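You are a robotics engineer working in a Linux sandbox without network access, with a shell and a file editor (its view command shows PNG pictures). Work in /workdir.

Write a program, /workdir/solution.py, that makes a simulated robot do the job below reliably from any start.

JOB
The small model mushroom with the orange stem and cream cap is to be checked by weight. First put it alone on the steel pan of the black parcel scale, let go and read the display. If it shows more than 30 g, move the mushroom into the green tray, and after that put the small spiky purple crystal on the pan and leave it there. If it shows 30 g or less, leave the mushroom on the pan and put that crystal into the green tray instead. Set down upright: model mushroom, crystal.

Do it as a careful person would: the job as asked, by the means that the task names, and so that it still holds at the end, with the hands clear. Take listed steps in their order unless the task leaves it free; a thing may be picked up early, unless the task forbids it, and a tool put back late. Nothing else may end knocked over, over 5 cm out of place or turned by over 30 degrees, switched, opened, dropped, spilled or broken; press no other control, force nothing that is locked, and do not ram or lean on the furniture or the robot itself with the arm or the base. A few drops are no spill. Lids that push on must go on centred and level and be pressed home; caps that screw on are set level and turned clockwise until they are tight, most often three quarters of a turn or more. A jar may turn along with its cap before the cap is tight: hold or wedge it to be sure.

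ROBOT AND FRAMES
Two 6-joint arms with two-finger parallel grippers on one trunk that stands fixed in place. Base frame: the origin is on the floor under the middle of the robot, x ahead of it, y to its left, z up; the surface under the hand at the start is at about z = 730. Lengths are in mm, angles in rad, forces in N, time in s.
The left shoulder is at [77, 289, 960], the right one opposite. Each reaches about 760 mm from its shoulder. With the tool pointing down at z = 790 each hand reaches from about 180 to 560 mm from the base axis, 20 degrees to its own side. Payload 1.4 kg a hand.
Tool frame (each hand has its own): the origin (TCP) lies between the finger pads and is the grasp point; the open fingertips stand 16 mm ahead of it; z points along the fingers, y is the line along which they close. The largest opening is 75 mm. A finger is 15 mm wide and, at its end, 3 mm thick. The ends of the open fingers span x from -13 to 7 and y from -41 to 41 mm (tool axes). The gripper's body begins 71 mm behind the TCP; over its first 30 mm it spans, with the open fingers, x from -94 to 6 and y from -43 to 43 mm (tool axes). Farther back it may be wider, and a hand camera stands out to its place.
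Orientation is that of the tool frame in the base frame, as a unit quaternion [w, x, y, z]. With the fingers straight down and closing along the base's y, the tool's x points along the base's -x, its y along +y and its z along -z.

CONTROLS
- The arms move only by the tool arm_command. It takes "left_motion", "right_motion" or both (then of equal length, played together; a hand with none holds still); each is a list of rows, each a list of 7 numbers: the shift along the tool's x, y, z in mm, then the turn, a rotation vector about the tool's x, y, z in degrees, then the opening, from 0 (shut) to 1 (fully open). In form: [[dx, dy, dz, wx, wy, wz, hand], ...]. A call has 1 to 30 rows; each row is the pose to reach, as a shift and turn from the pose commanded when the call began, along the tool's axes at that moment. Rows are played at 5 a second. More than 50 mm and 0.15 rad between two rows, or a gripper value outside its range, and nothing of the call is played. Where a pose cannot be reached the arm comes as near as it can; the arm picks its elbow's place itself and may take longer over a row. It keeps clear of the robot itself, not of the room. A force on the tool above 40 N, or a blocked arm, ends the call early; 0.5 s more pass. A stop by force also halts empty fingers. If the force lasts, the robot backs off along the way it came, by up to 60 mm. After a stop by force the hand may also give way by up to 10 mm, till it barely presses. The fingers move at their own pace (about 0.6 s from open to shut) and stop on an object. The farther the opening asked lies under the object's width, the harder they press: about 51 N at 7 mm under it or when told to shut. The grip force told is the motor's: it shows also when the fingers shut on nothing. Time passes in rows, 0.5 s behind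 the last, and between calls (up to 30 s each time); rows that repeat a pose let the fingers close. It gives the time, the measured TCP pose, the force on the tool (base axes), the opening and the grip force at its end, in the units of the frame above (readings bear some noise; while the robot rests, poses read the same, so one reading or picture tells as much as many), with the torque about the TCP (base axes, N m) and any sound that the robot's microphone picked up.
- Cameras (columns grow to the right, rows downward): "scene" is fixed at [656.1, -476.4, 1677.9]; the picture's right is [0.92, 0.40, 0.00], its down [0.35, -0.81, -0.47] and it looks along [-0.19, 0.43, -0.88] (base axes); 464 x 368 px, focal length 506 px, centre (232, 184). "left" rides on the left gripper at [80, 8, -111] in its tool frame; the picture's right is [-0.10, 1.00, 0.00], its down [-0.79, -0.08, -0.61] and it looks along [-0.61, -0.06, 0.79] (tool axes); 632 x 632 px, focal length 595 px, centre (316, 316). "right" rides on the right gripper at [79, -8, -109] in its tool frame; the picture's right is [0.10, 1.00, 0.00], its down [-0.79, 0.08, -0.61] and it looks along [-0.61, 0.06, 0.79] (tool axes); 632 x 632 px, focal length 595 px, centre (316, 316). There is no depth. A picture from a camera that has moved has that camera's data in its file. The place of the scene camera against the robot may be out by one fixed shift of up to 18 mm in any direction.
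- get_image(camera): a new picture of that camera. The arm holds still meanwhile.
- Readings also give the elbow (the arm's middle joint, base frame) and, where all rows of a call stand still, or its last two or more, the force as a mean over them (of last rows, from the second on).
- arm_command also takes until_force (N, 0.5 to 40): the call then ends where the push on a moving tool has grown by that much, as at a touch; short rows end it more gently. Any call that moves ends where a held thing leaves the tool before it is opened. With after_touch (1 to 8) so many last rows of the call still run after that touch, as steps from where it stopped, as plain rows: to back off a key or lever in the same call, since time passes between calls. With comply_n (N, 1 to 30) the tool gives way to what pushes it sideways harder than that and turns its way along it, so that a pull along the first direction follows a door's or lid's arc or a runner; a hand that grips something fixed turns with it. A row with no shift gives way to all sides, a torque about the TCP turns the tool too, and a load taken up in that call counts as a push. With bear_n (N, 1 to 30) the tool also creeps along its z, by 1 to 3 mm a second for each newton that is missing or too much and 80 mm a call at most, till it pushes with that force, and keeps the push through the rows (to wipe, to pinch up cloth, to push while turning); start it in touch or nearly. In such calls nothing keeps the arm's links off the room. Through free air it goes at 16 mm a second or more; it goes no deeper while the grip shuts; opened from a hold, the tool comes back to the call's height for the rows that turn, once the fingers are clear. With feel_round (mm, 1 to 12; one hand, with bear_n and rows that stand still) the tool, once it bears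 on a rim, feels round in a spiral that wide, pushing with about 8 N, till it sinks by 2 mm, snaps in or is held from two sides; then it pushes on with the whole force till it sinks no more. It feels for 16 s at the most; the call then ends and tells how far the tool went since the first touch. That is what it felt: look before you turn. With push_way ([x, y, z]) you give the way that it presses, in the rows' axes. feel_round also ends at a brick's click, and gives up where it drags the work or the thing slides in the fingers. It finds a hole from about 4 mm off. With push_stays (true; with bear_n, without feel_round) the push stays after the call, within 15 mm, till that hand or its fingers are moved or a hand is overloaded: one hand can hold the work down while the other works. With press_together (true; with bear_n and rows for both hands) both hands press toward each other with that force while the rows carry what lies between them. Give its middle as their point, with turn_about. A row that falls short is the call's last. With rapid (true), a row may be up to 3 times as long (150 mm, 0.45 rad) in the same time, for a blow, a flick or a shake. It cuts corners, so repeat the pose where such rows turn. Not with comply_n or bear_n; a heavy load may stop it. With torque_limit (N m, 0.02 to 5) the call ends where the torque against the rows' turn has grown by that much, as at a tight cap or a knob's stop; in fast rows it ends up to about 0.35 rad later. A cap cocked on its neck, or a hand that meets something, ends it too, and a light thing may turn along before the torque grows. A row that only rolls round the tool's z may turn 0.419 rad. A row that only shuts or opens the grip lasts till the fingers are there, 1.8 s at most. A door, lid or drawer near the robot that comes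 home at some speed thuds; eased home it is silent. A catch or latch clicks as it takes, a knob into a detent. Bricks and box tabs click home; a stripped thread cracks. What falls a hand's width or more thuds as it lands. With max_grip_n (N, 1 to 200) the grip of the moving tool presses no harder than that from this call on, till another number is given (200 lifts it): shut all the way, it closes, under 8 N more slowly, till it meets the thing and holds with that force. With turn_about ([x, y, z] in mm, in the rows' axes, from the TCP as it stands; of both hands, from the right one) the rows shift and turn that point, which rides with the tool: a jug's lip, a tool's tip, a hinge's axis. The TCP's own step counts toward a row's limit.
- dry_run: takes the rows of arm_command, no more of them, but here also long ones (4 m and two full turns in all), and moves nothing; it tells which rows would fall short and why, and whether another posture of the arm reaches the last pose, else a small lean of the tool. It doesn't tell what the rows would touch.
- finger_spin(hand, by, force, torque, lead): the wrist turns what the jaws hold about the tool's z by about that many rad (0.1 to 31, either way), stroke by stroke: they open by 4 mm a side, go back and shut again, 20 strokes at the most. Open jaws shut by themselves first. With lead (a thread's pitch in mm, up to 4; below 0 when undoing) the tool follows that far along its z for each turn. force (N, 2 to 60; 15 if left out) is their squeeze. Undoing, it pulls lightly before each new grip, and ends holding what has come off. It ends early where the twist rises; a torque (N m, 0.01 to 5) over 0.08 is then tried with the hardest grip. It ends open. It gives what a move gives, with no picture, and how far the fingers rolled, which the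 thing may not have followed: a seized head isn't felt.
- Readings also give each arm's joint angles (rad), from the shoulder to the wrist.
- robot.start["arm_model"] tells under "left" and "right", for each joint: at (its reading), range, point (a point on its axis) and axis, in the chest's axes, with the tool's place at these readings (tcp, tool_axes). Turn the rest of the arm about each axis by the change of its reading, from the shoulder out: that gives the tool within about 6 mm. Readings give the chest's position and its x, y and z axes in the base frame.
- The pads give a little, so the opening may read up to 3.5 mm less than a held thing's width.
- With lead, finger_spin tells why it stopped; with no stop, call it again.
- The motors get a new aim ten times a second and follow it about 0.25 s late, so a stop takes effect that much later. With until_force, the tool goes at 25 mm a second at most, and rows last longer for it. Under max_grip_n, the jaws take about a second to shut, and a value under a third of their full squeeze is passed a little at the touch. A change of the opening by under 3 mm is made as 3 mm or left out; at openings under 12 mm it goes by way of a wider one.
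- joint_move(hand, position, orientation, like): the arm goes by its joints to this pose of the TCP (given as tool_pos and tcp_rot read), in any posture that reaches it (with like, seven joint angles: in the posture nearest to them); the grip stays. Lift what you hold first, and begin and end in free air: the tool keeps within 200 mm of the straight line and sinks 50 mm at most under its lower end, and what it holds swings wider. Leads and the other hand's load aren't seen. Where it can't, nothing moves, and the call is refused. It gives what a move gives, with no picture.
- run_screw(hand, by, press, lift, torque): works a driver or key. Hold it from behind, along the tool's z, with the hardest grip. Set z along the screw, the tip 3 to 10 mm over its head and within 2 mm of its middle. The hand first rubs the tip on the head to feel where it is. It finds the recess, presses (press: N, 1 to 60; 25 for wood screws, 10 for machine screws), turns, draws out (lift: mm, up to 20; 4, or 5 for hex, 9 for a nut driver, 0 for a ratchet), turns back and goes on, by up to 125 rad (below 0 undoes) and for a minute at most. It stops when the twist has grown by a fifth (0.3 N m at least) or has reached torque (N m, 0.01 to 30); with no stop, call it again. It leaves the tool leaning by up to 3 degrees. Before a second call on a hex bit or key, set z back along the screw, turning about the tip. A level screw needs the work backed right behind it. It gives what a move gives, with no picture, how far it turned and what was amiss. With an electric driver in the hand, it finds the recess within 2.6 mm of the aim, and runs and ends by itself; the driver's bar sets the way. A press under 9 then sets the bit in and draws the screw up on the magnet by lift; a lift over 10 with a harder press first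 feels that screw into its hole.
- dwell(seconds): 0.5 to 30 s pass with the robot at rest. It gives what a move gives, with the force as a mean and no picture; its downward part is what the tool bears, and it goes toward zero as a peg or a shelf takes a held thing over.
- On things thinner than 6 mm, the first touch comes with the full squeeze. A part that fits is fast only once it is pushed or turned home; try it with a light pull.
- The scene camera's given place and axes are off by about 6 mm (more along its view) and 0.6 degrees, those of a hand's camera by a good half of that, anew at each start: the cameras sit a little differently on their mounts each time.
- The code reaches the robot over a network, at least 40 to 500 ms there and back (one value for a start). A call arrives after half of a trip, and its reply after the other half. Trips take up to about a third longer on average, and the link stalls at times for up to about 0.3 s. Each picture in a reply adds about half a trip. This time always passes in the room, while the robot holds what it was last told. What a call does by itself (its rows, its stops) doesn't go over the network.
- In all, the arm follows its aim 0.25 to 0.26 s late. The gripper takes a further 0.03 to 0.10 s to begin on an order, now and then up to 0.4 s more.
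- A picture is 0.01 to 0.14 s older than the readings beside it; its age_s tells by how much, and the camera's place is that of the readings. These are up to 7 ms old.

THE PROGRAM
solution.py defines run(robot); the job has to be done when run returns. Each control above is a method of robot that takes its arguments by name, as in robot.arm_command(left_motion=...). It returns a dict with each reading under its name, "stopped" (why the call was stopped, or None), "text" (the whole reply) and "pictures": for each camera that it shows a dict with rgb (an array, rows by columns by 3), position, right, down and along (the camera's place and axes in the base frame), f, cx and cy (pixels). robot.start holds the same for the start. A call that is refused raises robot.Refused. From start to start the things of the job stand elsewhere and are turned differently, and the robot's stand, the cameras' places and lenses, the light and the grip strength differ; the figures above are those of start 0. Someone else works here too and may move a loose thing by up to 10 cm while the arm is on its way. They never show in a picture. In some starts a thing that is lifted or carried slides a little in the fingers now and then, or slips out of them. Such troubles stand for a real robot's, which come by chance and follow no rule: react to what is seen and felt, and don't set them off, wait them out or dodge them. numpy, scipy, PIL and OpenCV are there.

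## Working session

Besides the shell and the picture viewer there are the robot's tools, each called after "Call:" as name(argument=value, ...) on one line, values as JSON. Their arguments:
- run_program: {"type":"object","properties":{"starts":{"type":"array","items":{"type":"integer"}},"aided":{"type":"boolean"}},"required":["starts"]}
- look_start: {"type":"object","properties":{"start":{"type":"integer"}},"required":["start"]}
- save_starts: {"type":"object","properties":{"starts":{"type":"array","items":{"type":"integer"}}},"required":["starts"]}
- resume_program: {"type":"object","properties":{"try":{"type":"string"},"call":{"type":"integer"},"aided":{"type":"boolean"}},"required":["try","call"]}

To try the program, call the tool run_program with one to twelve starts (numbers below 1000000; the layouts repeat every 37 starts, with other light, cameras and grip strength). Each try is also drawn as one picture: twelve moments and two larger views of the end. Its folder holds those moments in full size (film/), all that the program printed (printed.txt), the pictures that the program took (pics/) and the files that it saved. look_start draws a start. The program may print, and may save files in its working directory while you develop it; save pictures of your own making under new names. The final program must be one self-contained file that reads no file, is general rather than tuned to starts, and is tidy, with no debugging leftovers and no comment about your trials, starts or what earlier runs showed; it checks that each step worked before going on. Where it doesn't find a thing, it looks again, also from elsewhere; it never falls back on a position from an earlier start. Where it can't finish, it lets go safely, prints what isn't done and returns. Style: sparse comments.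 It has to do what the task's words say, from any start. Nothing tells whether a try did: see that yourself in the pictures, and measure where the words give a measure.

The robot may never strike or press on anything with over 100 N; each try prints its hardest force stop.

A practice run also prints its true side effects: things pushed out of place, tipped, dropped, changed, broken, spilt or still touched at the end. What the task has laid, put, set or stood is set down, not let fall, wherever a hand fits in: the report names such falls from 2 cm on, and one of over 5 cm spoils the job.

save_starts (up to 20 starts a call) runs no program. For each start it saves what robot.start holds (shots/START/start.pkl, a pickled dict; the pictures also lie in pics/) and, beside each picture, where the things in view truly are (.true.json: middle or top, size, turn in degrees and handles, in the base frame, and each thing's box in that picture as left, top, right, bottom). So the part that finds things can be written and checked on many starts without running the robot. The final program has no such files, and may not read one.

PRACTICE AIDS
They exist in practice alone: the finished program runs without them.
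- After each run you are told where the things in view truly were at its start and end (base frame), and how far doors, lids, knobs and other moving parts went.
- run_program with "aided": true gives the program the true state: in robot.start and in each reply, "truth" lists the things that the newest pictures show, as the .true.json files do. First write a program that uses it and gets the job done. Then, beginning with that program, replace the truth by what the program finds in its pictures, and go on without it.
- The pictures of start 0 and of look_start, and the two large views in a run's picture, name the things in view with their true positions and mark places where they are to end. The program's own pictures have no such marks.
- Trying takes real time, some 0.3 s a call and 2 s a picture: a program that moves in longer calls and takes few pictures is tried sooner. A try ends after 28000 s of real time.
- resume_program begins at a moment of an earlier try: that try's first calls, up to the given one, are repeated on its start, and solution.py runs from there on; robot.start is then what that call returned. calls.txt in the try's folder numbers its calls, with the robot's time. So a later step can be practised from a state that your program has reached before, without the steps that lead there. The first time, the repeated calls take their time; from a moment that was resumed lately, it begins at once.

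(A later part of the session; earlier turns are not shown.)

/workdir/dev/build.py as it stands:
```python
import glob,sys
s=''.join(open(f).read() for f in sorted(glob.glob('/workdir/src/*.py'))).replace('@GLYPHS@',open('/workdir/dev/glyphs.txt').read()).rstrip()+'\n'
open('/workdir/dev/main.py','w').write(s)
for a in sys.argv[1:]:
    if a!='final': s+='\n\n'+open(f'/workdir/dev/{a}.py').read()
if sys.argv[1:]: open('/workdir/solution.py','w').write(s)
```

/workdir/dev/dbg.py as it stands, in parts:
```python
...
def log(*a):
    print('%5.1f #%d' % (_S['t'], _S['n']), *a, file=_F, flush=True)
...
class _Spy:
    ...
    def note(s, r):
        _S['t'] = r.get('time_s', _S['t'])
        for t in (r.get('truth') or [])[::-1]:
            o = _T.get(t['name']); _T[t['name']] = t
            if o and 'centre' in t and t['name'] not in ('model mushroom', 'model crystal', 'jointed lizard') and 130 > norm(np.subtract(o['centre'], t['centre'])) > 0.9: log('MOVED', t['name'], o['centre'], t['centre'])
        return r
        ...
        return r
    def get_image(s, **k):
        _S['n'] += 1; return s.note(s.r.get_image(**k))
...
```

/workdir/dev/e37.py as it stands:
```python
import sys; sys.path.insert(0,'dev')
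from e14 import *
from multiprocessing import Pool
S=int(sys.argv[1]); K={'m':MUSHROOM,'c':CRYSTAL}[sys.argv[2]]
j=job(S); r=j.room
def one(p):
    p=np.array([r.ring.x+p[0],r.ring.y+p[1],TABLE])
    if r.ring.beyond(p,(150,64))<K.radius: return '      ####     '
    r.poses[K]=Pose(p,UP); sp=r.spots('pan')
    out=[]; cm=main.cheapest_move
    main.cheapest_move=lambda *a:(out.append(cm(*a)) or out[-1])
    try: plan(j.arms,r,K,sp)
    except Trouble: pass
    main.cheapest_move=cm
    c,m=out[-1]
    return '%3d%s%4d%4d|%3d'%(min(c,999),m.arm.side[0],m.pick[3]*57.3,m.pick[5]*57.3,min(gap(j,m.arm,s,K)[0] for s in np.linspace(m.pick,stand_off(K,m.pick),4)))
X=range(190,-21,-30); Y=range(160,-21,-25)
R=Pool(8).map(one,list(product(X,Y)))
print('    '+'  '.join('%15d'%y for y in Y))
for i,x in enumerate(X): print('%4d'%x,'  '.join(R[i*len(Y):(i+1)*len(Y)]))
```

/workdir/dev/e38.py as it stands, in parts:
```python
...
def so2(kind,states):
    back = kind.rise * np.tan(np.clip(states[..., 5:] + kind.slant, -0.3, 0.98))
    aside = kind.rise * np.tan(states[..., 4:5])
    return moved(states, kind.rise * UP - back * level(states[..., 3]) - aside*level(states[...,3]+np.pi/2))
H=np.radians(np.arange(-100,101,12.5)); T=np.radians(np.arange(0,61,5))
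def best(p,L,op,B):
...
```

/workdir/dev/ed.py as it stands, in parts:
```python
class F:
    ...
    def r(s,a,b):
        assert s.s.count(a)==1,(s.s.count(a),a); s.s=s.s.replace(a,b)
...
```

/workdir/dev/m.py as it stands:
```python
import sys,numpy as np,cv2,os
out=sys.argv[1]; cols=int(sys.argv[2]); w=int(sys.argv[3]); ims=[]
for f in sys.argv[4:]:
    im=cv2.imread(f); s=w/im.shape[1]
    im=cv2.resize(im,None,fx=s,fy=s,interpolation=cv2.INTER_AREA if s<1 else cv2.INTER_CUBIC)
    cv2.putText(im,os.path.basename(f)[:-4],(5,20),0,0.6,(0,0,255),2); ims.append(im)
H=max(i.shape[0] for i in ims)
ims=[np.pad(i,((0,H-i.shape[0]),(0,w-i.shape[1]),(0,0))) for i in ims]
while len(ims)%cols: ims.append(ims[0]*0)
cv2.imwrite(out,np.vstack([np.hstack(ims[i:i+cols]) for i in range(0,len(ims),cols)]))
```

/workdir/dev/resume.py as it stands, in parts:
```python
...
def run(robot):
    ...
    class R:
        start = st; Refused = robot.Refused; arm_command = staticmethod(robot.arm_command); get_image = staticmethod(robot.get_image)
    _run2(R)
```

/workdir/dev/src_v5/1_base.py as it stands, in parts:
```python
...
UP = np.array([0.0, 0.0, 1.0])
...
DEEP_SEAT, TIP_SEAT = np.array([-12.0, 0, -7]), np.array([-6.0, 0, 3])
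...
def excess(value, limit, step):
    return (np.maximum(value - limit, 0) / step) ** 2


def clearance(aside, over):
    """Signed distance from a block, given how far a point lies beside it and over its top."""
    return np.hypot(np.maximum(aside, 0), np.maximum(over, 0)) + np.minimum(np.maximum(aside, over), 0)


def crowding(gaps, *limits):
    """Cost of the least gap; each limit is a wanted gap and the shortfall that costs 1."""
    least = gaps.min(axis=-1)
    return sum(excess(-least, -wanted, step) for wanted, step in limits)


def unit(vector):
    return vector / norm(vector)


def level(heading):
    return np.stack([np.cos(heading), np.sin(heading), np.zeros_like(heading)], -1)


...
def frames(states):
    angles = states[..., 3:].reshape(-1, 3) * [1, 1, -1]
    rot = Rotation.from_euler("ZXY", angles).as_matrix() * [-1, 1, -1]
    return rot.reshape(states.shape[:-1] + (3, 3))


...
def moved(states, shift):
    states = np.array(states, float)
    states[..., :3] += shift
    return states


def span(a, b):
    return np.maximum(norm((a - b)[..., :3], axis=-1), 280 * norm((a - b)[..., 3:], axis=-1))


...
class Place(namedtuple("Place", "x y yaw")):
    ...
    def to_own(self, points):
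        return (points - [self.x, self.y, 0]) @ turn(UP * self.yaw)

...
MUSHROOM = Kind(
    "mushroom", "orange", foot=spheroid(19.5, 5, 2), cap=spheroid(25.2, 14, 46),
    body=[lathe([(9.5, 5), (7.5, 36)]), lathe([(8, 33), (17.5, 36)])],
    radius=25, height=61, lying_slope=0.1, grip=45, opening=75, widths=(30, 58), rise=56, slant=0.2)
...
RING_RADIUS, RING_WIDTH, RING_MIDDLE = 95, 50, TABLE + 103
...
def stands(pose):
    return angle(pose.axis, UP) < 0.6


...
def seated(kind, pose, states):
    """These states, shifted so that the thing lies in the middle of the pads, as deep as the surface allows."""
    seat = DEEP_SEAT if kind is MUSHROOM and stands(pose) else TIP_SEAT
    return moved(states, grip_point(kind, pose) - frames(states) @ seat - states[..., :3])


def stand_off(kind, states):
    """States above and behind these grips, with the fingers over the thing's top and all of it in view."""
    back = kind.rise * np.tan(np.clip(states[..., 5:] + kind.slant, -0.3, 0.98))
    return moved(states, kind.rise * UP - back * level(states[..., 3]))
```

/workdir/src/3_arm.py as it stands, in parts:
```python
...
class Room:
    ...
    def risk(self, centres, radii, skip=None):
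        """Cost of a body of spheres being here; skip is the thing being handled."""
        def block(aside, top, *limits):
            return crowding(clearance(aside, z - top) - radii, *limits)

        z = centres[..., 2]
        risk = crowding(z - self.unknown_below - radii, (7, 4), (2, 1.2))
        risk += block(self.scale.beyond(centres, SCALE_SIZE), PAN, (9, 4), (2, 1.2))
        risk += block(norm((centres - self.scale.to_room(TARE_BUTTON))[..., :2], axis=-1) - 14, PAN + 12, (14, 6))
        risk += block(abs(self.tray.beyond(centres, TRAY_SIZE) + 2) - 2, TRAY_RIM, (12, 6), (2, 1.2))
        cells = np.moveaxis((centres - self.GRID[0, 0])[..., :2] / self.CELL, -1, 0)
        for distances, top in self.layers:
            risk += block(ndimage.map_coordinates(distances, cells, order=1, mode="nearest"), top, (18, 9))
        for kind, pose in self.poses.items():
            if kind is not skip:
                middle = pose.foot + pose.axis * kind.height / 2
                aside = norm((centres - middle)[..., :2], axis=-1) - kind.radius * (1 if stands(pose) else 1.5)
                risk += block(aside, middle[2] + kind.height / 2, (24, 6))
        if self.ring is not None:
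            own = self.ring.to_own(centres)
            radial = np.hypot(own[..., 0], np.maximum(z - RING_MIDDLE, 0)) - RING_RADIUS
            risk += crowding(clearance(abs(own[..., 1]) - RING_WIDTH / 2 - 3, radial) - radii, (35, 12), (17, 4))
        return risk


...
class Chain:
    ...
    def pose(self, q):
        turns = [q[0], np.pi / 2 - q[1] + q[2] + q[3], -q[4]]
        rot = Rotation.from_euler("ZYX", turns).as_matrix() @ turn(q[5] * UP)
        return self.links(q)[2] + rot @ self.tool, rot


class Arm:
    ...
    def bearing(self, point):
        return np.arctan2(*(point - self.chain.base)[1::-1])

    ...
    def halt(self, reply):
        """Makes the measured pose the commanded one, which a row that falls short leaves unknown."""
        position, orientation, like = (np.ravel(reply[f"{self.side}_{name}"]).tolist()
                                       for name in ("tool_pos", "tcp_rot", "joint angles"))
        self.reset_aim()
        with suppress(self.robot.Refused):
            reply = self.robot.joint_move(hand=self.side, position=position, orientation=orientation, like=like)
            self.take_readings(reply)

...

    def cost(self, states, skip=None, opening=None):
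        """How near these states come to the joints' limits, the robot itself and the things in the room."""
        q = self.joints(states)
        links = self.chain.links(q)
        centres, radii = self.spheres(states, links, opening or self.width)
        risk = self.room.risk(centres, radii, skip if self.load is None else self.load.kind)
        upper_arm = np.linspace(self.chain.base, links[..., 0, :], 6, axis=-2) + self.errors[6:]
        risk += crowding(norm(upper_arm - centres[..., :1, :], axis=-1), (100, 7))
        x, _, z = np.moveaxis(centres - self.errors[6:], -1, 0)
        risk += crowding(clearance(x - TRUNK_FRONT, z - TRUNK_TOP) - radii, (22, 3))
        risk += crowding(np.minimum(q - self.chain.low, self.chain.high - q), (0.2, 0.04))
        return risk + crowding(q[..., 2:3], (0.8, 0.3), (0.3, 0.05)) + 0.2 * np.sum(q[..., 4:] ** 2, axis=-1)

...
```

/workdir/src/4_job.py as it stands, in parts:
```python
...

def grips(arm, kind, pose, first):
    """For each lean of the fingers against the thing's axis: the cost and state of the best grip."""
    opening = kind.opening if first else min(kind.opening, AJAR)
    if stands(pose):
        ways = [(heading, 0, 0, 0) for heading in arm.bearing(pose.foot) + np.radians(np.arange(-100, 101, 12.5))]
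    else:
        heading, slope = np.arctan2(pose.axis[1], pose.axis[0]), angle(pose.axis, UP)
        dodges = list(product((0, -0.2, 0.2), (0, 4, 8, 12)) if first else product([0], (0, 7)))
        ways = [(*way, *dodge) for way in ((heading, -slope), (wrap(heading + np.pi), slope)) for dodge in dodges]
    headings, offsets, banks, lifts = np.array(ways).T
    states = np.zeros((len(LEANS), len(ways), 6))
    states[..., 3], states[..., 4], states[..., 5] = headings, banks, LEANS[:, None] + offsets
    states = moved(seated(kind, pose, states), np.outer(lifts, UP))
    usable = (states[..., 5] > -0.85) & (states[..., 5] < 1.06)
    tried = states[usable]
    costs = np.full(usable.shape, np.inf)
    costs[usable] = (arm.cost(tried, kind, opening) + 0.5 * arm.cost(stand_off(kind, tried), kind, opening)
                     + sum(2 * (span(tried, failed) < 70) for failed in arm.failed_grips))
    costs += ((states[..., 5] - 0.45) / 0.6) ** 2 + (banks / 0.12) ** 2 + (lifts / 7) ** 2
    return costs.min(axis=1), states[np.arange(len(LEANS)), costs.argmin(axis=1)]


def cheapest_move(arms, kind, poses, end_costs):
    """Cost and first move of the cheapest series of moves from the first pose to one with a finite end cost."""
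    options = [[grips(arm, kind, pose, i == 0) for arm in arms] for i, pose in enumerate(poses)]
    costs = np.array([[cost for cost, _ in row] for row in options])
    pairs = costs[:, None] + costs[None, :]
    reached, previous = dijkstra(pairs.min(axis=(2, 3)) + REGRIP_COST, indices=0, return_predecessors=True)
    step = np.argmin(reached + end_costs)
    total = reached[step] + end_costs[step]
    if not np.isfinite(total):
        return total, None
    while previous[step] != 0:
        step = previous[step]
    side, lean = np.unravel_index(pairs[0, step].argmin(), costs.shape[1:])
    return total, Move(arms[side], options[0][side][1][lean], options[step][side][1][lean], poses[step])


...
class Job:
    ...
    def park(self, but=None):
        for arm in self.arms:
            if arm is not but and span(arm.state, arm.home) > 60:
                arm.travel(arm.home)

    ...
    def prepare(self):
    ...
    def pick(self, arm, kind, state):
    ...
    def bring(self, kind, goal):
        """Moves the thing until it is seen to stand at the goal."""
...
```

```bash
cd /workdir && cp -r src dev/src_v6 && python3 - <<'EOF'
import sys
sys.path.insert(0,'dev')
from ed import F
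with F('src/1_base.py') as f:
    f.r('''    return moved(states, kind.rise * UP - back * level(states[..., 3]))
''','''    aside = kind.rise * np.tan(states[..., 4:5])
    return moved(states, kind.rise * UP - back * level(states[..., 3]) - aside * level(states[..., 3] + np.pi / 2))
''')
with F('src/3_arm.py') as f:
    f.r('''        if self.ring is not None:
            own = self.ring.to_own(centres)
            radial = np.hypot(own[..., 0], np.maximum(z - RING_MIDDLE, 0)) - RING_RADIUS
            risk += crowding(clearance(abs(own[..., 1]) - RING_WIDTH / 2 - 3, radial) - radii, (35, 12), (17, 4))
        return risk
''','''        return risk + crowding(self.ring_gaps(centres) - radii, (35, 12), (17, 4))

    def ring_gaps(self, points):
        """Distances of the points from the tall ring and its base."""
        if self.ring is None:
            return np.full(points.shape[:-1], np.inf)
        along, across, z = np.moveaxis(self.ring.to_own(points), -1, 0)
        radial = np.hypot(along, np.maximum(z - RING_MIDDLE, -65)) - RING_RADIUS
        return clearance(abs(across) - RING_WIDTH / 2 - 3, radial)
''')
    f.r('''    def cost(self, states, skip=None, opening=None):
''','''    def blindness(self, states, pose):
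        """Cost of the ring or the thing's own top hiding its foot from the camera."""
        sights = states[..., :3] + frames(states) @ self.eye - pose.foot
        gaps = self.room.ring_gaps(pose.foot + np.linspace(0.1 * sights, 0.9 * sights, 10, axis=-2))
        return crowding(gaps, (15, 4)) + excess(sights @ pose.axis / norm(sights, axis=-1), 0.86, 0.015)

    def cost(self, states, skip=None, opening=None):
''')
with F('src/4_job.py') as f:
    f.r('''def grips(arm, kind, pose, first):''','''def grips(arm, kind, pose, first, skew):''')
    f.r('''        ways = [(heading, 0, 0, 0) for heading in arm.bearing(pose.foot) + np.radians(np.arange(-100, 101, 12.5))]
''','''        headings = arm.bearing(pose.foot) + np.radians(np.arange(-100, 101, 12.5))
        ways = list(product(headings, [0], [skew], (0, 11) if first and skew else [0]))
''')
    f.r('''    states = moved(seated(kind, pose, states), np.outer(lifts, UP))
''','''    away = frames(states) @ unit(DEEP_SEAT - TIP_SEAT) if stands(pose) else UP
    states = moved(seated(kind, pose, states), lifts[:, None] * away)
''')
    f.r('''    tried = states[usable]
    costs = np.full(usable.shape, np.inf)
    costs[usable] = (arm.cost(tried, kind, opening) + 0.5 * arm.cost(stand_off(kind, tried), kind, opening)
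                     + sum(2 * (span(tried, failed) < 70) for failed in arm.failed_grips))
    costs += ((states[..., 5] - 0.45) / 0.6) ** 2 + (banks / 0.12) ** 2 + (lifts / 7) ** 2
''','''    tried, above = states[usable], stand_off(kind, states[usable])
    costs = np.full(usable.shape, np.inf)
    costs[usable] = (arm.cost(tried, kind, opening) + 0.5 * arm.cost(above, kind, opening)
                     + sum(2 * (span(tried, failed) < 70) for failed in arm.failed_grips))
    if first and stands(pose) and kind is MUSHROOM:
        costs[usable] += np.maximum(arm.blindness(tried, pose), arm.blindness(above, pose))
    costs += ((states[..., 5] - 0.45) / 0.6) ** 2 + ((banks - skew) / 0.12) ** 2 + (lifts / 7) ** 2
''')
    f.r('''def cheapest_move(arms, kind, poses, end_costs):
    """Cost and first move of the cheapest series of moves from the first pose to one with a finite end cost."""
    options = [[grips(arm, kind, pose, i == 0) for arm in arms] for i, pose in enumerate(poses)]
''','''def best_skew(arms, kind, pose):
    """How far to bank the hand. The round cap may be taken askew where the hand has no room straight over it."""
    def cost(skew):
        return min(grips(arm, kind, pose, True, skew)[0].min() for arm in arms) + 20 * abs(skew)

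    if kind is not MUSHROOM or not stands(pose) or cost(0) < 8:
        return 0
    return min((0, -0.25, 0.25, -0.5, 0.5), key=cost)


def cheapest_move(arms, kind, poses, end_costs):
    """Cost and first move of the cheapest series of moves from the first pose to one with a finite end cost."""
    skew = best_skew(arms, kind, poses[0])
    options = [[grips(arm, kind, pose, i == 0, skew) for arm in arms] for i, pose in enumerate(poses)]
''')
s=open('dev/e37.py').read()
s=s.replace("'%3d%s%4d%4d|%3d'%(min(c,999),m.arm.side[0],m.pick[3]*57.3,m.pick[5]*57.3,","'%3d%s%4d%4d%3d%s%3d'%(min(c,999),m.arm.side[0],m.pick[3]*57.3,m.pick[4]*57.3,m.pick[5]*57.3,'|' if m.target.foot[2]>740 else '*',").replace("'      ####     '","'       ####       '").replace('%15d','%18d').replace('Pool(8)','Pool(2)').replace("X=range(190,-21,-30); Y=range(160,-21,-25)","X=range(190,9,-30); Y=range(135,-21,-25)")
open('dev/e37.py','w').write(s)
s=open('dev/dbg.py').read()
if 'def joint_move' not in s:
    s=s.replace("    def get_image(s, **k):","    def joint_move(s, **k):\n        _S['n'] += 1; log('JOINT_MOVE'); return s.note(s.r.joint_move(**k))\n    def get_image(s, **k):")
    open('dev/dbg.py','w').write(s)
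s=open('dev/resume.py').read()
if 'joint_move' not in s:
    open('dev/resume.py','w').write(s.replace("get_image = staticmethod(robot.get_image)","get_image = staticmethod(robot.get_image); joint_move = staticmethod(robot.joint_move)"))
EOF
python3 dev/build.py; for s in 6 26; do python3 dev/e37.py $s m; done; cd dev; python3 -c "
import os; os.chdir('..')
import sys; sys.path.insert(0,'dev'); import runpy; runpy.run_path('dev/e14.py',run_name='__main__')"
```

```text
                   135                 110                  85                  60                  35                  10                 -15
 190  12r -38   0 40| 60    8r -15   0 30| 24   12r  69   0 45| 14   10r  66   0 45| 19    8r  51   0 40| 15    7r  49   0 40| 30    6r  34   0 35| 32
 160   6r -37   0 35| 41    7r -40   0 30| 24   14r -55   0 35| 19   22r  42   0 15* 11   16r  27  28 35| 10   10r  49  14 45| 17    8r  46   0 35| 23
 130   7r -49   0 30| 26   13r -52   0 35| 10   11r   7 -28 15| 22   33r   4 -28 10| 11   71r  39   0  5* -6   28r  61  14 50|  5    9r  46  14 35| 17
 100  16l -69   0 55| 32   14r  23 -14  5| 13   15l -84  28 60| 24   72r  17 -28  0| -3  133r  14  28 10|-14         ####          27r   8  28 15|  7
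  70  13l -83   0 55| 49   12l -85  14 50| 31   20l -99  28 55| 17         ####                ####                ####                ####       
  40   8r -46   0 45| 27   14l -49   0 50| 18         ####                ####                ####                ####                ####       
  10  10l -50   0 40| 40    8l -51   0 45| 30   12r -52   0 50| 19         ####                ####                ####                ####       
                   135                 110                  85                  60                  35                  10                 -15
 190  12r -14   0 45| 25   16r -28   0 50| 25   14r -31   0 50| 10   21r -45   0 50| 16   22r -48   0 50|  4   16r  37   0 45| 10   11r  34   0 45| 15
 160   8r -13   0 40| 14   13r -28   0 40| 13   18r -43   0 50|  9   23r -33 -28 55| 10   33r  26  28 45|  3   15r  49  14 55| 20    9r  47   0 50| 22
 130   9r -38   0 35| 24   18r -53   0 40| 10   17r   7 -28 25| 10   63r   4 -28 20|  3   94r  39  28 45|-11   32r  37  28 45|  6   11r  46  14 50| 16
 100   9r -24 -14 35| 18   13r  34 -28  5| 18   35r  19 -28 10|  2  109r -70  28 60| -6  187r  52  28 55|-14         ####          34r  21  28 30|  5
  70   9r -61   0 50| 30   16r -76  14 40| 14   43r  45 -28-10|  0         ####                ####                ####                ####       
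  40   7r -60   0 45| 40   11r -63   0 45| 22         ####                ####                ####                ####                ####       
  10   7r -60   0 35| 41    8r -38   0 50| 26   20r -53   0 50| 19         ####                ####                ####                ####       
0 8.9 right [ 559 -273  761  -59    0   50] (23, 31) (99, 24)
1 7.3 right [ 549 -193  762  -63    0   35] (30, 31) (94, 31)
2 7.0 right [ 520 -198  762  -12    0   30] (24, 30) (43, 31)
3 8.7 right [ 531 -225  761  -66    0   50] (29, 31) (111, 24)
4 10.7 right [ 493 -233  766    8    0    5] (20, 28) (15, 28)
5 10.2 right [ 562 -232  761  -67    0   50] (20, 31) (98, 24)
6 6.6 right [ 561 -155  762  -34    0   35] (32, 30) (58, 31)
7 7.2 right [ 507 -212  762  -39    0   30] (24, 30) (47, 31)
8 6.8 right [ 410 -220  762  -63    0   30] (36, 10) (86, 31)
9 12.2 right [ 588 -223  761  -67    0   45] (20, 31) (112, 24)
10 15.6 right [ 536 -304  766   63    0    5] (14, 19) (8, 19)
11 6.5 right [ 514 -158  763  -33    0   25] (31, 29) (46, 30)
12 7.9 left [ 451 -235  761  -53    0   50] (28, 31) (110, 24)
13 6.0 right [ 520 -163  763   16    0   25] (71, 0) (50, 28)
14 6.0 right [ 514 -162  763   16    0   25] (56, 28) (56, 28)
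15 6.7 right [ 460 -271  762  -59    0   30] (33, 31) (82, 31)
16 6.0 right [ 470 -171  763   17    0   25] (47, 28) (44, 28)
17 6.1 right [ 552 -245  763  -19    0   25] (36, 28) (48, 29)
18 8.5 right [ 531 -262  762  -83    0   30] (23, 31) (80, 31)
19 7.4 right [ 497 -274  762  -72    0   35] (30, 31) (88, 31)
20 7.3 right [ 602 -131  762  -33    0   35] (74, 28) (89, 30)
21 6.3 left [533 -75 762 -25   0  35] (92, 31) (125, 31)
22 12.2 left [ 545 -182  761  -69    0   55] (30, 31) (103, 24)
23 6.2 right [ 527 -156  763  -20    0   25] (37, 28) (43, 29)
24 6.1 right [ 516 -193  763  -12    0   25] (41, 28) (46, 29)
25 6.9 right [ 461 -220  762  -64    0   30] (36, 10) (87, 31)
26 21.5 right [ 651 -227  761  -55    0   50] (14, 30) (45, 24)
```

```bash
cd /workdir && python3 dev/build.py dbg resume
```

```text
(no output)
```

Call:
resume_program(try="047_start28", call=38, aided=true)

```text
start 28: the program ran to its end; ended at 267 s after 166 calls; force stops 0; side effects: none; picture: runs/048_start28/film.png
truly, at the start (base frame, mm): model mushroom middle [539.0, -185.0, 761.0], turned 75.0 degrees; parcel scale pan top [468.0, 140.0, 748.0], turned -90.0 degrees; finished parts tray middle [711.0, 117.0, 740.0], turned -98.0 degrees; model crystal middle [544.0, -17.0, 751.0], turned -9.0 degrees; parcel scale tare button middle [364.0, 85.0, 749.0], slid to -0.0 (shut 0.0, open 2.0); parcel scale middle [450.0, 140.0, 739.0], turned -90.0 degrees; ring diorama middle [450.0, -315.0, 829.0], turned -142.0 degrees; model cat middle [370.0, -218.0, 750.0], turned -126.0 degrees; model penguin middle [385.0, -100.0, 747.0], turned -144.0 degrees; model frog middle [450.0, -110.0, 745.0], turned -142.0 degrees; model turtle middle [386.0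, -158.0, 738.0], turned -121.0 degrees
truly, at the end (base frame, mm): model mushroom middle [715.0, 115.0, 765.0], turned -179.0 degrees; parcel scale pan top [468.0, 140.0, 748.0], turned -90.0 degrees; finished parts tray middle [711.0, 117.0, 740.0], turned -98.0 degrees; model crystal middle [470.0, 142.0, 769.0], turned 3.0 degrees; ring diorama middle [445.0, -317.0, 829.0], turned -141.0 degrees; model cat middle [370.0, -218.0, 750.0], turned -126.0 degrees
truly, parts that move: parcel scale tare button slides from 0 (shut) to 2 (open) mm: -0 at the start, -0 to -0 on the way, -0 at the end; first jointed lizard sixth link turns from -30 (shut) to 30 (open) degrees: -14 at the start, -14 to -14 on the way, -14 at the end; first jointed lizard fifth link turns from -30 (shut) to 30 (open) degrees: -22 at the start, -22 to -22 on the way, -22 at the end; first jointed lizard fourth link turns from -30 (shut) to 30 (open) degrees: -16 at the start, -16 to -16 on the way, -16 at the end; first jointed lizard third link turns from -30 (shut) to 30 (open) degrees: 8 at the start, 8 to 8 on the way, 8 at the end; first jointed lizard second link turns from -30 (shut) to 30 (open) degrees: 18 at the start, 18 to 18 on the way, 18 at the end; second jointed lizard sixth link turns from -30 (shut) to 30 (open) degrees: -14 at the start, -14 to -14 on the way, -14 at the end; first jointed lizard first link turns from -30 (shut) to 30 (open) degrees: 14 at the start, 14 to 14 on the way, 14 at the end
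The display shows 55 g.
Trying again: the mushroom is not where it was set down.
Done.
```

```bash
cd /workdir && awk '/find_outline/{p=1} p{print} /bring ok/{exit}' runs/048_start28/log.txt | grep -v -E "candidates|nudge|survey" | cut -c1-190; grep -B4 -A1 "not where it was set" runs/048_start28/log.txt | cut -c1-190 | head -8; grep -B3 "measure mushroom None" runs/048_start28/log.txt | cut -c1-190; ls runs/048_start28/pics | grep png | tr '\n' ' '
```

```text
 93.0 #26 find_outline Place(x=np.float64(465.1018379476453), y=np.float64(-314.1003611406744), yaw=np.float64(0.6495843864006454)) [-2.3 -0.  -0.8]
 93.0 #26 route [ 290.2 -467.5 1005.6   15.6   -0.2   16.8] [ 305.6 -410.3 1023.8  -18.9   -0.1   19.3] cost [0.7 0.2 0. ]
 96.5 #27 follow r to [ 272.1 -497.7 1010.   -43.     0.    20.1] err [ 1.5 -1.7 -3.  -0.5 -0.4 -0.1] lead [-0.9 -0.9  2.5] w 75.0
 96.5 #28 locate ok
 96.5 #28 cheapest_move 28.9 ('right', array([ 571.2, -243.3,  776.6,    6.2,  -28.6,    5. ]), array([494.6, 133.2, 786. , 121. , -28.6,   5. ]))
 96.5 #28 cheapest_move 28.9 ('right', array([ 571.2, -243.3,  776.6,    6.2,  -28.6,    5. ]), array([494.6, 133.2, 786. , 121. , -28.6,   5. ]))
 96.5 #28 route [ 405.4 -371.5 1021.8   -8.2   -0.4   23.5] [ 549.4 -195.2  953.7   28.8  -28.6   15.5] cost [ 0.   0.1 13.8]
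103.2 #29 follow r to [ 551.5 -214.7  832.6    6.2  -28.6    5. ] err [ 4.3 -7.  -1.4 -0.2 -0.  -0.5] lead [-5.2  6.3 -1.8] w 75.0
103.2 #30 measure mushroom (array([ 570.3, -242.3,  732.4]), array([0., 0.])) exp [ 577.8 -243.5  730. ] true ([556.0, -242.0, 761.0], 0, 76.0)
105.0 #31 MOVED ring diorama [450.0, -315.0, 829.0] [447.0, -316.0, 829.0]
105.0 #31 follow r to [ 543.9 -213.5  835.1    6.2  -28.6    5. ] err [ 5.5 -4.5 -3.9 -0.8 -0.   0.2] lead [-5.8  8.2  7.2] w 75.0
105.8 #32 MOVED ring diorama [447.0, -316.0, 829.0] [445.0, -316.0, 829.0]
105.8 #32 follow r to [ 543.9 -213.5  835.1    6.2  -28.6    5. ] err [-0.4  0.1 -0.7 -0.1  0.   0. ] lead [-5.1  7.   7.1] w 75.0
105.8 #33 measure mushroom (array([ 570.3, -239.7,  732.7]), array([0., 0.])) exp [ 570.3 -242.3  732.4] true ([556.0, -242.0, 761.0], 0, 76.0)
108.0 #34 MOVED ring diorama [445.0, -316.0, 829.0] [445.0, -317.0, 829.0]
108.0 #34 follow r to [ 563.8 -239.5  785.4    6.2  -28.6    5. ] err [ 8.4 -6.7  3.3 -1.2  0.1  1.2] lead [-6.2  5.6 -5. ] w 75.0
108.0 #35 measure mushroom (array([ 569.9, -241.6,  732.3]), array([0., 0.])) exp [ 570.3 -239.7  732.7] true ([556.0, -242.0, 761.0], 0, 76.0)
109.4 #36 follow r to [ 563.3 -241.4  779.     6.2  -28.6    5. ] err [ 5.  -3.6 -4.1 -1.   0.2  1.2] lead [-1.1  9.6  8.8] w 75.0
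110.3 #37 follow r to [ 563.3 -241.4  779.     6.2  -28.6    5. ] err [ 1.4 -1.   3.6 -0.3 -0.   0.1] lead [-2.4 10.1  4.8] w 75.0
111.3 #38 follow r to [ 563.3 -241.4  779.     6.2  -28.6    5. ] err [-1.7 -0.2  2.   0.5  0.1 -0.8] lead [-4.5  8.3  3.6] w 75.0
112.2 #39 follow r to [ 563.3 -241.4  779.     6.2  -28.6    5. ] err [-1.9  0.  -2.4  0.4 -0.  -0.5] lead [-2.2  7.1  6.5] w 75.0
112.2 #40 measure mushroom (array([ 570.4, -239.6,  733.3]), array([0., 0.])) exp [ 569.9 -241.6  732.3] true ([556.0, -242.0, 761.0], 0, 75.0)
113.5 #41 follow r to [ 563.8 -239.4  780.     6.2  -28.6    5. ] err [ 5.2  0.1  4.5 -0.3  0.2  1.2] lead [-6.1  7.2 -4.9] w 75.0
114.3 #42 follow r to [ 563.8 -239.4  780.     6.2  -28.6    5. ] err [-0.9 -1.5 -2.5  0.2 -0.1 -0.8] lead [-6.6  8.  -3.4] w 75.0
115.3 #43 follow r to [ 563.8 -239.4  780.     6.2  -28.6    5. ] err [-3.2 -1.8 -6.1  0.8 -0.5 -1.1] lead [-3.7  8.5  6. ] w 75.0
116.1 #44 follow r to [ 563.8 -239.4  780.     6.2  -28.6    5. ] err [ 5.3  1.1  5.  -0.4  0.2  0.9] lead [-1.7 10.   8.4] w 75.0
116.1 #45 measure mushroom (array([ 570.8, -240. ,  733. ]), array([0., 0.])) exp [ 570.4 -239.6  733.3] true ([556.0, -242.0, 761.0], 0, 75.0)
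117.3 #46 follow r to [ 564.3 -239.8  779.6    6.2  -28.6    5. ] err [ 4.4  1.3  5.6 -0.4  0.1  1.1] lead [-2.5  9.2  7.5] w 75.0
118.1 #47 follow r to [ 564.3 -239.8  779.6    6.2  -28.6    5. ] err [ 1.4  0.4  3.2 -0.6  0.2  0.7] lead [-3.8  8.5  4. ] w 75.0
119.0 #48 follow r to [ 564.3 -239.8  779.6    6.2  -28.6    5. ] err [ 5.9  1.8  4.5 -0.3  0.2  0.7] lead [-7.1  6.8 -5.1] w 75.0
119.8 #49 follow r to [ 564.3 -239.8  779.6    6.2  -28.6    5. ] err [ 4.4  0.5  1.3 -0.   0.   0.4] lead [-4.4  7.1  4.3] w 75.0
119.8 #50 measure mushroom (array([ 571. , -240.6,  733.4]), array([0., 0.])) exp [ 570.8 -240.   733. ] true ([556.0, -242.0, 761.0], 0, 75.0)
121.0 #51 follow r to [ 564.4 -240.4  780.     6.2  -28.6    5. ] err [-2.8 -1.3 -5.3  0.3 -0.1 -1. ] lead [-1.6  7.9  8.8] w 75.0
121.8 #52 follow r to [ 564.4 -240.4  780.     6.2  -28.6    5. ] err [-0.4 -0.5  0.2  0.   0.1  0.2] lead [-1.3  8.   8.5] w 75.0
121.8 #54 correct_height -3.4
125.1 #55 grip 0 39.0 [ 565.9 -243.2  785.8]
126.8 #56 follow r to [ 565.9 -243.2  811.8    6.2  -29.3    5.9] err [ 5.5  1.7 -0.5 -0.6  0.7  1.1] lead [-3.   7.4 12.4] w 37.2
126.8 #57 check_hold grip in tool [ 1.1 -4.1 12.8] axis [ -2.5 -14. ] foot [ 574.8 -240.5  758.8] true ([563.0, -247.0, 787.0], 14, 73.0)
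126.8 #57 pick ok
126.8 #57 route [ 525.2 -134.   791.6   33.7  -33.4    3.7] [ 507.2 -170.6  837.    53.3  -38.    10.2] cost [15.7  0.2  0.7]
135.1 #59 follow r to [471.8 131.6 825.7 122.9 -42.6   1.9] err [ 5.  -8.9 -5.8 -0.1  0.7 -0.6] lead [-6.7 11.4  3.4] w 37.2
135.1 #60 check_hold grip in tool [ 1.1 -3.9 12.7] axis [-0.3  0.8] foot [487.7 127.7 768.4] true ([464.0, 127.0, 794.0], 1, -173.0)
136.3 #61 follow r to [472.  131.7 825.8 122.6 -42.3   2.2] err [-0.9  0.4 -1.7  0.7  0.6 -0.1] lead [-4.9 12.9 18.9] w 37.2
137.2 #62 follow r to [472.  131.7 825.8 122.6 -42.3   2.2] err [-3.3 -2.4 -5.9  0.1  0.5  0.1] lead [-5.6  9.8 15.2] w 37.2
138.1 #63 follow r to [472.  131.7 825.8 122.6 -42.3   2.2] err [-0.9  0.7 -0.1 -0.2  0.2  0.4] lead [-3.6 10.2 17.1] w 37.2
138.1 #64 check_hold grip in tool [ 1.1 -3.9 12.8] axis [ 0.1 -0.1] foot [481.8 137.7 774.3] true ([457.0, 137.0, 799.0], 1, -172.0)
139.7 #66 follow r to [471.9 131.7 810.8 122.7 -42.4   2.1] err [-0.1  1.3 -0.2 -0.2  0.   0.4] lead [-7.   4.1 -0.3] w 37.2
139.7 #67 check_hold grip in tool [ 1.  -3.8 12.8] axis [-0.3 -0.5] foot [482.7 138.5 759.2] true ([458.0, 138.0, 784.0], 1, -172.0)
145.8 #73 grip 46.2 46.2 [471.  130.6 803.5]
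147.3 #74 grip 66.0 66.1 [470.9 130.6 803.5]
149.5 #75 follow r to [434.9  91.1 859.5 122.3 -42.6   2.6] err [ 5.7 -1.5 -0.7 -0.1 -0.4 -0.2] lead [-9.9  3.7  6.6] w 66.1
149.5 #75 place ok
149.5 #76 measure mushroom (array([482.4, 142.7, 751.2]), array([0., 0.])) exp [482.8 139.4 753.8] true ([459.0, 138.0, 779.0], 0, -172.0)
149.5 #76 bring ok
212.5 #117 grip 66 66.1 [726.1 118.9 766.5]
214.9 #118 follow l to [651.9 157.2 822.5 -27.6   0.4  51.9] err [-1.6 -0.8 -3.7 -0.2 -0.1 -0.9] lead [1.1 2.2 6. ] w 66.1
214.9 #118 place ok
214.9 #119 measure mushroom None exp [727.4 120.3 735.8] true ([715.0, 115.0, 765.0], 0, -179.0)
051_left.png 052_right.png 054_left.png 056_right.png 057_scene.png 059_left.png 061_left.png 064_left.png 066_left.png 069_left.png 071_left.png 075_right.png 078_right.png 080_right.png 083_right.png 085_scene.png 088_right.png 091_right.png 093_right.png 099_right.png 105_right.png 110_right.png 114_scene.png 115_right.png 118_right.png 122_right.png 126_right.png 127_scene.png 129_right.png 139_right.png 143_left.png 145_left.png 148_scene.png 149_scene.png 151_left.png 154_left.png 157_left.png 160_left.png 161_scene.png 162_left.png 165_left.png 168_left.png 170_left.png 171_scene.png 173_left.png 187_left.png 190_scene.png 192_left.png 194_scene.png 196_left.png 199_left.png 201_left.png 203_left.png 204_scene.png 205_left.png 208_left.png 210_left.png 213_left.png 214_scene.png 216_left.png 230_left.png 232_scene.png 233_scene.png 
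```

```bash
cd /workdir && python3 dev/m.py view/s28b.png 4 400 runs/048_start28/pics/{093_right,115_right,118_right,187_left}.png
```

```text
(no output)
```

View /workdir/view/s28b.png

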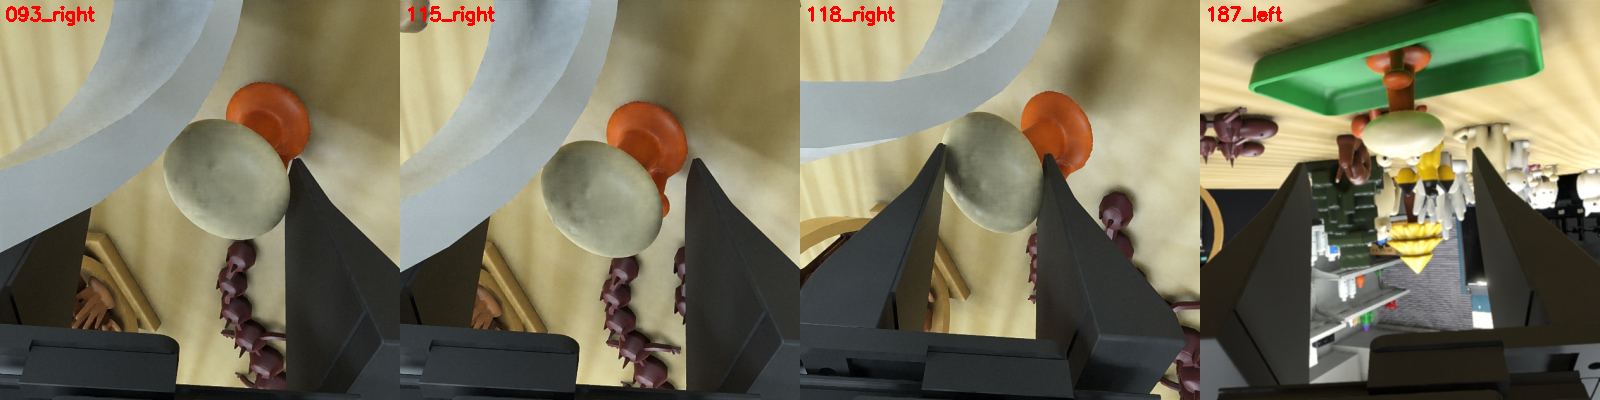

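```bash
cd /workdir && python3 - <<'EOF'
import sys
sys.path.insert(0,'dev')
from ed import F
with F('src/4_job.py') as f:
    f.r('''        ways = list(product(headings, [0], [skew], (0, 11) if first and skew else [0]))
''','''        ways = [(heading, 0, skew, 0) for heading in headings]
''')
    f.r('''    away = frames(states) @ unit(DEEP_SEAT - TIP_SEAT) if stands(pose) else UP
    states = moved(seated(kind, pose, states), lifts[:, None] * away)
''','''    states = moved(seated(kind, pose, states), np.outer(lifts, UP))
''')
EOF
cat > dev/skew.py <<'EOF'
def best_skew(arms, kind, pose):
    if kind is not MUSHROOM or not stands(pose) or pose.foot[2] > 740: return 0
    return min((-0.5, 0.5), key=lambda s: min(grips(a, kind, pose, True, s)[0].min() for a in arms))
def _work(s):
    s.prepare(); s.bring(MUSHROOM, "pan"); s.park()
Job.work = _work
EOF
python3 dev/build.py dbg skew
```

```text
(no output)
```

Call:
run_program(starts=[13,20,16,21], aided=true)

```text
start 13: the program ran to its end; ended at 80 s after 57 calls; force stops 0; side effects: none; picture: runs/049_start13/film.png
truly, at the start (base frame, mm): model mushroom middle [528.0, -161.0, 761.0], turned -50.0 degrees; parcel scale pan top [418.0, 90.0, 748.0], turned -90.0 degrees; finished parts tray middle [577.0, 82.0, 740.0], turned -92.0 degrees; model crystal middle [418.0, -46.0, 751.0], turned -49.0 degrees; parcel scale middle [400.0, 90.0, 739.0], turned -90.0 degrees; parcel scale tare button middle [314.0, 35.0, 749.0], slid to -0.0 (shut 0.0, open 2.0); ring diorama middle [400.0, -365.0, 829.0], turned -142.0 degrees; model cat middle [319.0, -268.0, 750.0], turned -126.0 degrees; model penguin middle [335.0, -150.0, 747.0], turned -144.0 degrees; model turtle middle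 [336.0, -208.0, 738.0], turned -121.0 degrees; model frog middle [400.0, -160.0, 745.0], turned -142.0 degrees
truly, at the end (base frame, mm): model mushroom middle [415.0, 83.0, 779.0], turned -4.0 degrees; parcel scale pan top [418.0, 90.0, 748.0], turned -90.0 degrees; finished parts tray middle [577.0, 82.0, 740.0], turned -92.0 degrees; model crystal middle [418.0, -46.0, 751.0], turned -49.0 degrees; ring diorama middle [400.0, -365.0, 829.0], turned -142.0 degrees; model cat middle [319.0, -268.0, 750.0], turned -126.0 degrees; model turtle middle [336.0, -208.0, 738.0], turned -121.0 degrees; model penguin middle [335.0, -150.0, 747.0], turned -144.0 degrees; model frog middle [400.0, -160.0, 745.0], turned -142.0 degrees
truly, parts that move: parcel scale tare button slides from 0 (shut) to 2 (open) mm: -0 at the start, -0 to -0 on the way, -0 at the end; first jointed lizard sixth link turns from -30 (shut) to 30 (open) degrees: -14 at the start, -14 to -14 on the way, -14 at the end; first jointed lizard fifth link turns from -30 (shut) to 30 (open) degrees: -22 at the start, -22 to -22 on the way, -22 at the end; first jointed lizard fourth link turns from -30 (shut) to 30 (open) degrees: -16 at the start, -16 to -16 on the way, -16 at the end; second jointed lizard sixth link turns from -30 (shut) to 30 (open) degrees: -14 at the start, -14 to -14 on the way, -14 at the end; first jointed lizard third link turns from -30 (shut) to 30 (open) degrees: 8 at the start, 8 to 8 on the way, 8 at the end; first jointed lizard second link turns from -30 (shut) to 30 (open) degrees: 18 at the start, 18 to 18 on the way, 18 at the end; first jointed lizard first link turns from -30 (shut) to 30 (open) degrees: 14 at the start, 14 to 14 on the way, 14 at the end
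Done.

start 20: the program ran to its end; ended at 83 s after 57 calls; force stops 0; side effects: none; picture: runs/049_start20/film.png
truly, at the start (base frame, mm): model mushroom middle [607.0, -135.0, 761.0], turned 14.0 degrees; parcel scale pan top [468.0, 140.0, 748.0], turned -90.0 degrees; finished parts tray middle [702.0, 200.0, 740.0], turned -7.0 degrees; model crystal middle [589.0, -28.0, 751.0], turned 104.0 degrees; model penguin middle [385.0, -100.0, 747.0], turned -144.0 degrees; parcel scale tare button middle [364.0, 85.0, 749.0], slid to -0.0 (shut 0.0, open 2.0); model turtle middle [386.0, -158.0, 738.0], turned -121.0 degrees; parcel scale middle [450.0, 140.0, 739.0], turned -90.0 degrees; model cat middle [369.0, -218.0, 750.0], turned -126.0 degrees; model frog middle [450.0, -110.0, 745.0], turned -142.0 degrees; ring diorama middle [450.0, -315.0, 829.0], turned -142.0 degrees; first jointed lizard sixth link middle [610.0, -198.0, 735.0], turned to -14.0 degrees (shut -30.0, open 30.0); first jointed lizard fifth link middle [638.0, -186.0, 736.0], turned to -22.0 degrees (shut -30.0, open 30.0); first jointed lizard fourth link middle [660.0, -167.0, 736.0], turned to -16.0 degrees (shut -30.0, open 30.0); second jointed lizard sixth link middle [645.0, -230.0, 735.0], turned to -14.0 degrees (shut -30.0, open 30.0); first jointed lizard third link middle [674.0, -142.0, 737.0], turned to 8.0 degrees (shut -30.0, open 30.0)
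truly, at the end (base frame, mm): model mushroom middle [472.0, 142.0, 779.0], turned 17.0 degrees; parcel scale pan top [468.0, 140.0, 748.0], turned -90.0 degrees; finished parts tray middle [702.0, 200.0, 740.0], turned -7.0 degrees; model crystal middle [589.0, -28.0, 751.0], turned 104.0 degrees; ring diorama middle [450.0, -315.0, 829.0], turned -142.0 degrees
truly, parts that move: parcel scale tare button slides from 0 (shut) to 2 (open) mm: -0 at the start, -0 to -0 on the way, -0 at the end; first jointed lizard sixth link turns from -30 (shut) to 30 (open) degrees: -14 at the start, -14 to -14 on the way, -14 at the end; first jointed lizard fifth link turns from -30 (shut) to 30 (open) degrees: -22 at the start, -22 to -22 on the way, -22 at the end; first jointed lizard fourth link turns from -30 (shut) to 30 (open) degrees: -16 at the start, -16 to -16 on the way, -16 at the end; second jointed lizard sixth link turns from -30 (shut) to 30 (open) degrees: -14 at the start, -14 to -14 on the way, -14 at the end; first jointed lizard third link turns from -30 (shut) to 30 (open) degrees: 8 at the start, 8 to 8 on the way, 8 at the end; second jointed lizard fifth link turns from -30 (shut) to 30 (open) degrees: -22 at the start, -22 to -22 on the way, -22 at the end; first jointed lizard second link turns from -30 (shut) to 30 (open) degrees: 18 at the start, 18 to 18 on the way, 18 at the end
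Done.

start 16: the program ran to its end; ended at 80 s after 59 calls; force stops 0; side effects: none; picture: runs/049_start16/film.png
truly, at the start (base frame, mm): model mushroom middle [478.0, -169.0, 761.0], turned 2.0 degrees; parcel scale pan top [418.0, 90.0, 748.0], turned -90.0 degrees; finished parts tray middle [654.0, 87.0, 740.0], turned -72.0 degrees; model crystal middle [392.0, -87.0, 751.0], turned 39.0 degrees; parcel scale middle [400.0, 90.0, 739.0], turned -90.0 degrees; ring diorama middle [400.0, -365.0, 829.0], turned -142.0 degrees; parcel scale tare button middle [314.0, 35.0, 749.0], slid to -0.0 (shut 0.0, open 2.0); model cat middle [319.0, -268.0, 750.0], turned -126.0 degrees; model turtle middle [336.0, -208.0, 738.0], turned -121.0 degrees; model penguin middle [335.0, -150.0, 747.0], turned -144.0 degrees; model frog middle [400.0, -160.0, 745.0], turned -142.0 degrees; first jointed lizard sixth link middle [560.0, -248.0, 735.0], turned to -14.0 degrees (shut -30.0, open 30.0); second jointed lizard sixth link middle [595.0, -280.0, 735.0], turned to -14.0 degrees (shut -30.0, open 30.0)
truly, at the end (base frame, mm): model mushroom middle [418.0, 88.0, 779.0], turned 60.0 degrees; parcel scale pan top [418.0, 90.0, 748.0], turned -90.0 degrees; finished parts tray middle [654.0, 87.0, 740.0], turned -72.0 degrees; model crystal middle [392.0, -87.0, 751.0], turned 39.0 degrees; ring diorama middle [400.0, -365.0, 829.0], turned -142.0 degrees; model cat middle [319.0, -268.0, 750.0], turned -126.0 degrees; model turtle middle [336.0, -208.0, 738.0], turned -121.0 degrees; model penguin middle [335.0, -150.0, 747.0], turned -144.0 degrees
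truly, parts that move: parcel scale tare button slides from 0 (shut) to 2 (open) mm: -0 at the start, -0 to -0 on the way, -0 at the end; first jointed lizard sixth link turns from -30 (shut) to 30 (open) degrees: -14 at the start, -14 to -14 on the way, -14 at the end; second jointed lizard sixth link turns from -30 (shut) to 30 (open) degrees: -14 at the start, -14 to -14 on the way, -14 at the end; first jointed lizard fifth link turns from -30 (shut) to 30 (open) degrees: -22 at the start, -22 to -22 on the way, -22 at the end; first jointed lizard fourth link turns from -30 (shut) to 30 (open) degrees: -16 at the start, -16 to -16 on the way, -16 at the end; first jointed lizard third link turns from -30 (shut) to 30 (open) degrees: 8 at the start, 8 to 8 on the way, 8 at the end; first jointed lizard second link turns from -30 (shut) to 30 (open) degrees: 18 at the start, 18 to 18 on the way, 18 at the end; first jointed lizard first link turns from -30 (shut) to 30 (open) degrees: 14 at the start, 14 to 14 on the way, 14 at the end
Done.

start 21: the program ran to its end; ended at 162 s after 93 calls; force stops 0; side effects: none; picture: runs/049_start21/film.png
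truly, at the start (base frame, mm): model mushroom middle [539.0, -78.0, 761.0], turned -154.0 degrees; parcel scale pan top [468.0, 140.0, 748.0], turned -90.0 degrees; finished parts tray middle [653.0, 210.0, 740.0], turned 96.0 degrees; model crystal middle [464.0, -12.0, 751.0], turned 12.0 degrees; ring diorama middle [450.0, -315.0, 829.0], turned -142.0 degrees; parcel scale tare button middle [364.0, 85.0, 749.0], slid to -0.0 (shut 0.0, open 2.0); parcel scale middle [450.0, 140.0, 739.0], turned -90.0 degrees; model cat middle [369.0, -218.0, 750.0], turned -126.0 degrees; model turtle middle [386.0, -158.0, 738.0], turned -121.0 degrees; model penguin middle [385.0, -100.0, 747.0], turned -144.0 degrees; model frog middle [450.0, -110.0, 745.0], turned -142.0 degrees
truly, at the end (base frame, mm): model mushroom middle [461.0, 146.0, 779.0], turned 132.0 degrees; parcel scale pan top [468.0, 140.0, 748.0], turned -90.0 degrees; finished parts tray middle [653.0, 210.0, 740.0], turned 96.0 degrees; model crystal middle [464.0, -12.0, 751.0], turned 12.0 degrees; ring diorama middle [450.0, -315.0, 829.0], turned -142.0 degrees; model cat middle [369.0, -218.0, 750.0], turned -126.0 degrees
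truly, parts that move: parcel scale tare button slides from 0 (shut) to 2 (open) mm: -0 at the start, -0 to -0 on the way, -0 at the end; first jointed lizard sixth link turns from -30 (shut) to 30 (open) degrees: -14 at the start, -14 to -14 on the way, -14 at the end; first jointed lizard fifth link turns from -30 (shut) to 30 (open) degrees: -22 at the start, -22 to -22 on the way, -22 at the end; first jointed lizard fourth link turns from -30 (shut) to 30 (open) degrees: -16 at the start, -16 to -16 on the way, -16 at the end; first jointed lizard third link turns from -30 (shut) to 30 (open) degrees: 8 at the start, 8 to 8 on the way, 8 at the end; first jointed lizard second link turns from -30 (shut) to 30 (open) degrees: 18 at the start, 18 to 18 on the way, 18 at the end; second jointed lizard sixth link turns from -30 (shut) to 30 (open) degrees: -14 at the start, -14 to -14 on the way, -14 at the end; first jointed lizard first link turns from -30 (shut) to 30 (open) degrees: 14 at the start, 14 to 14 on the way, 14 at the end
Trying again: the right arm stopped: stopped in row 6 (right hand): the held thing left the tool; the commanded pose is now the measured one.
Trying again: the mushroom is not where it was set down.
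Done.
```

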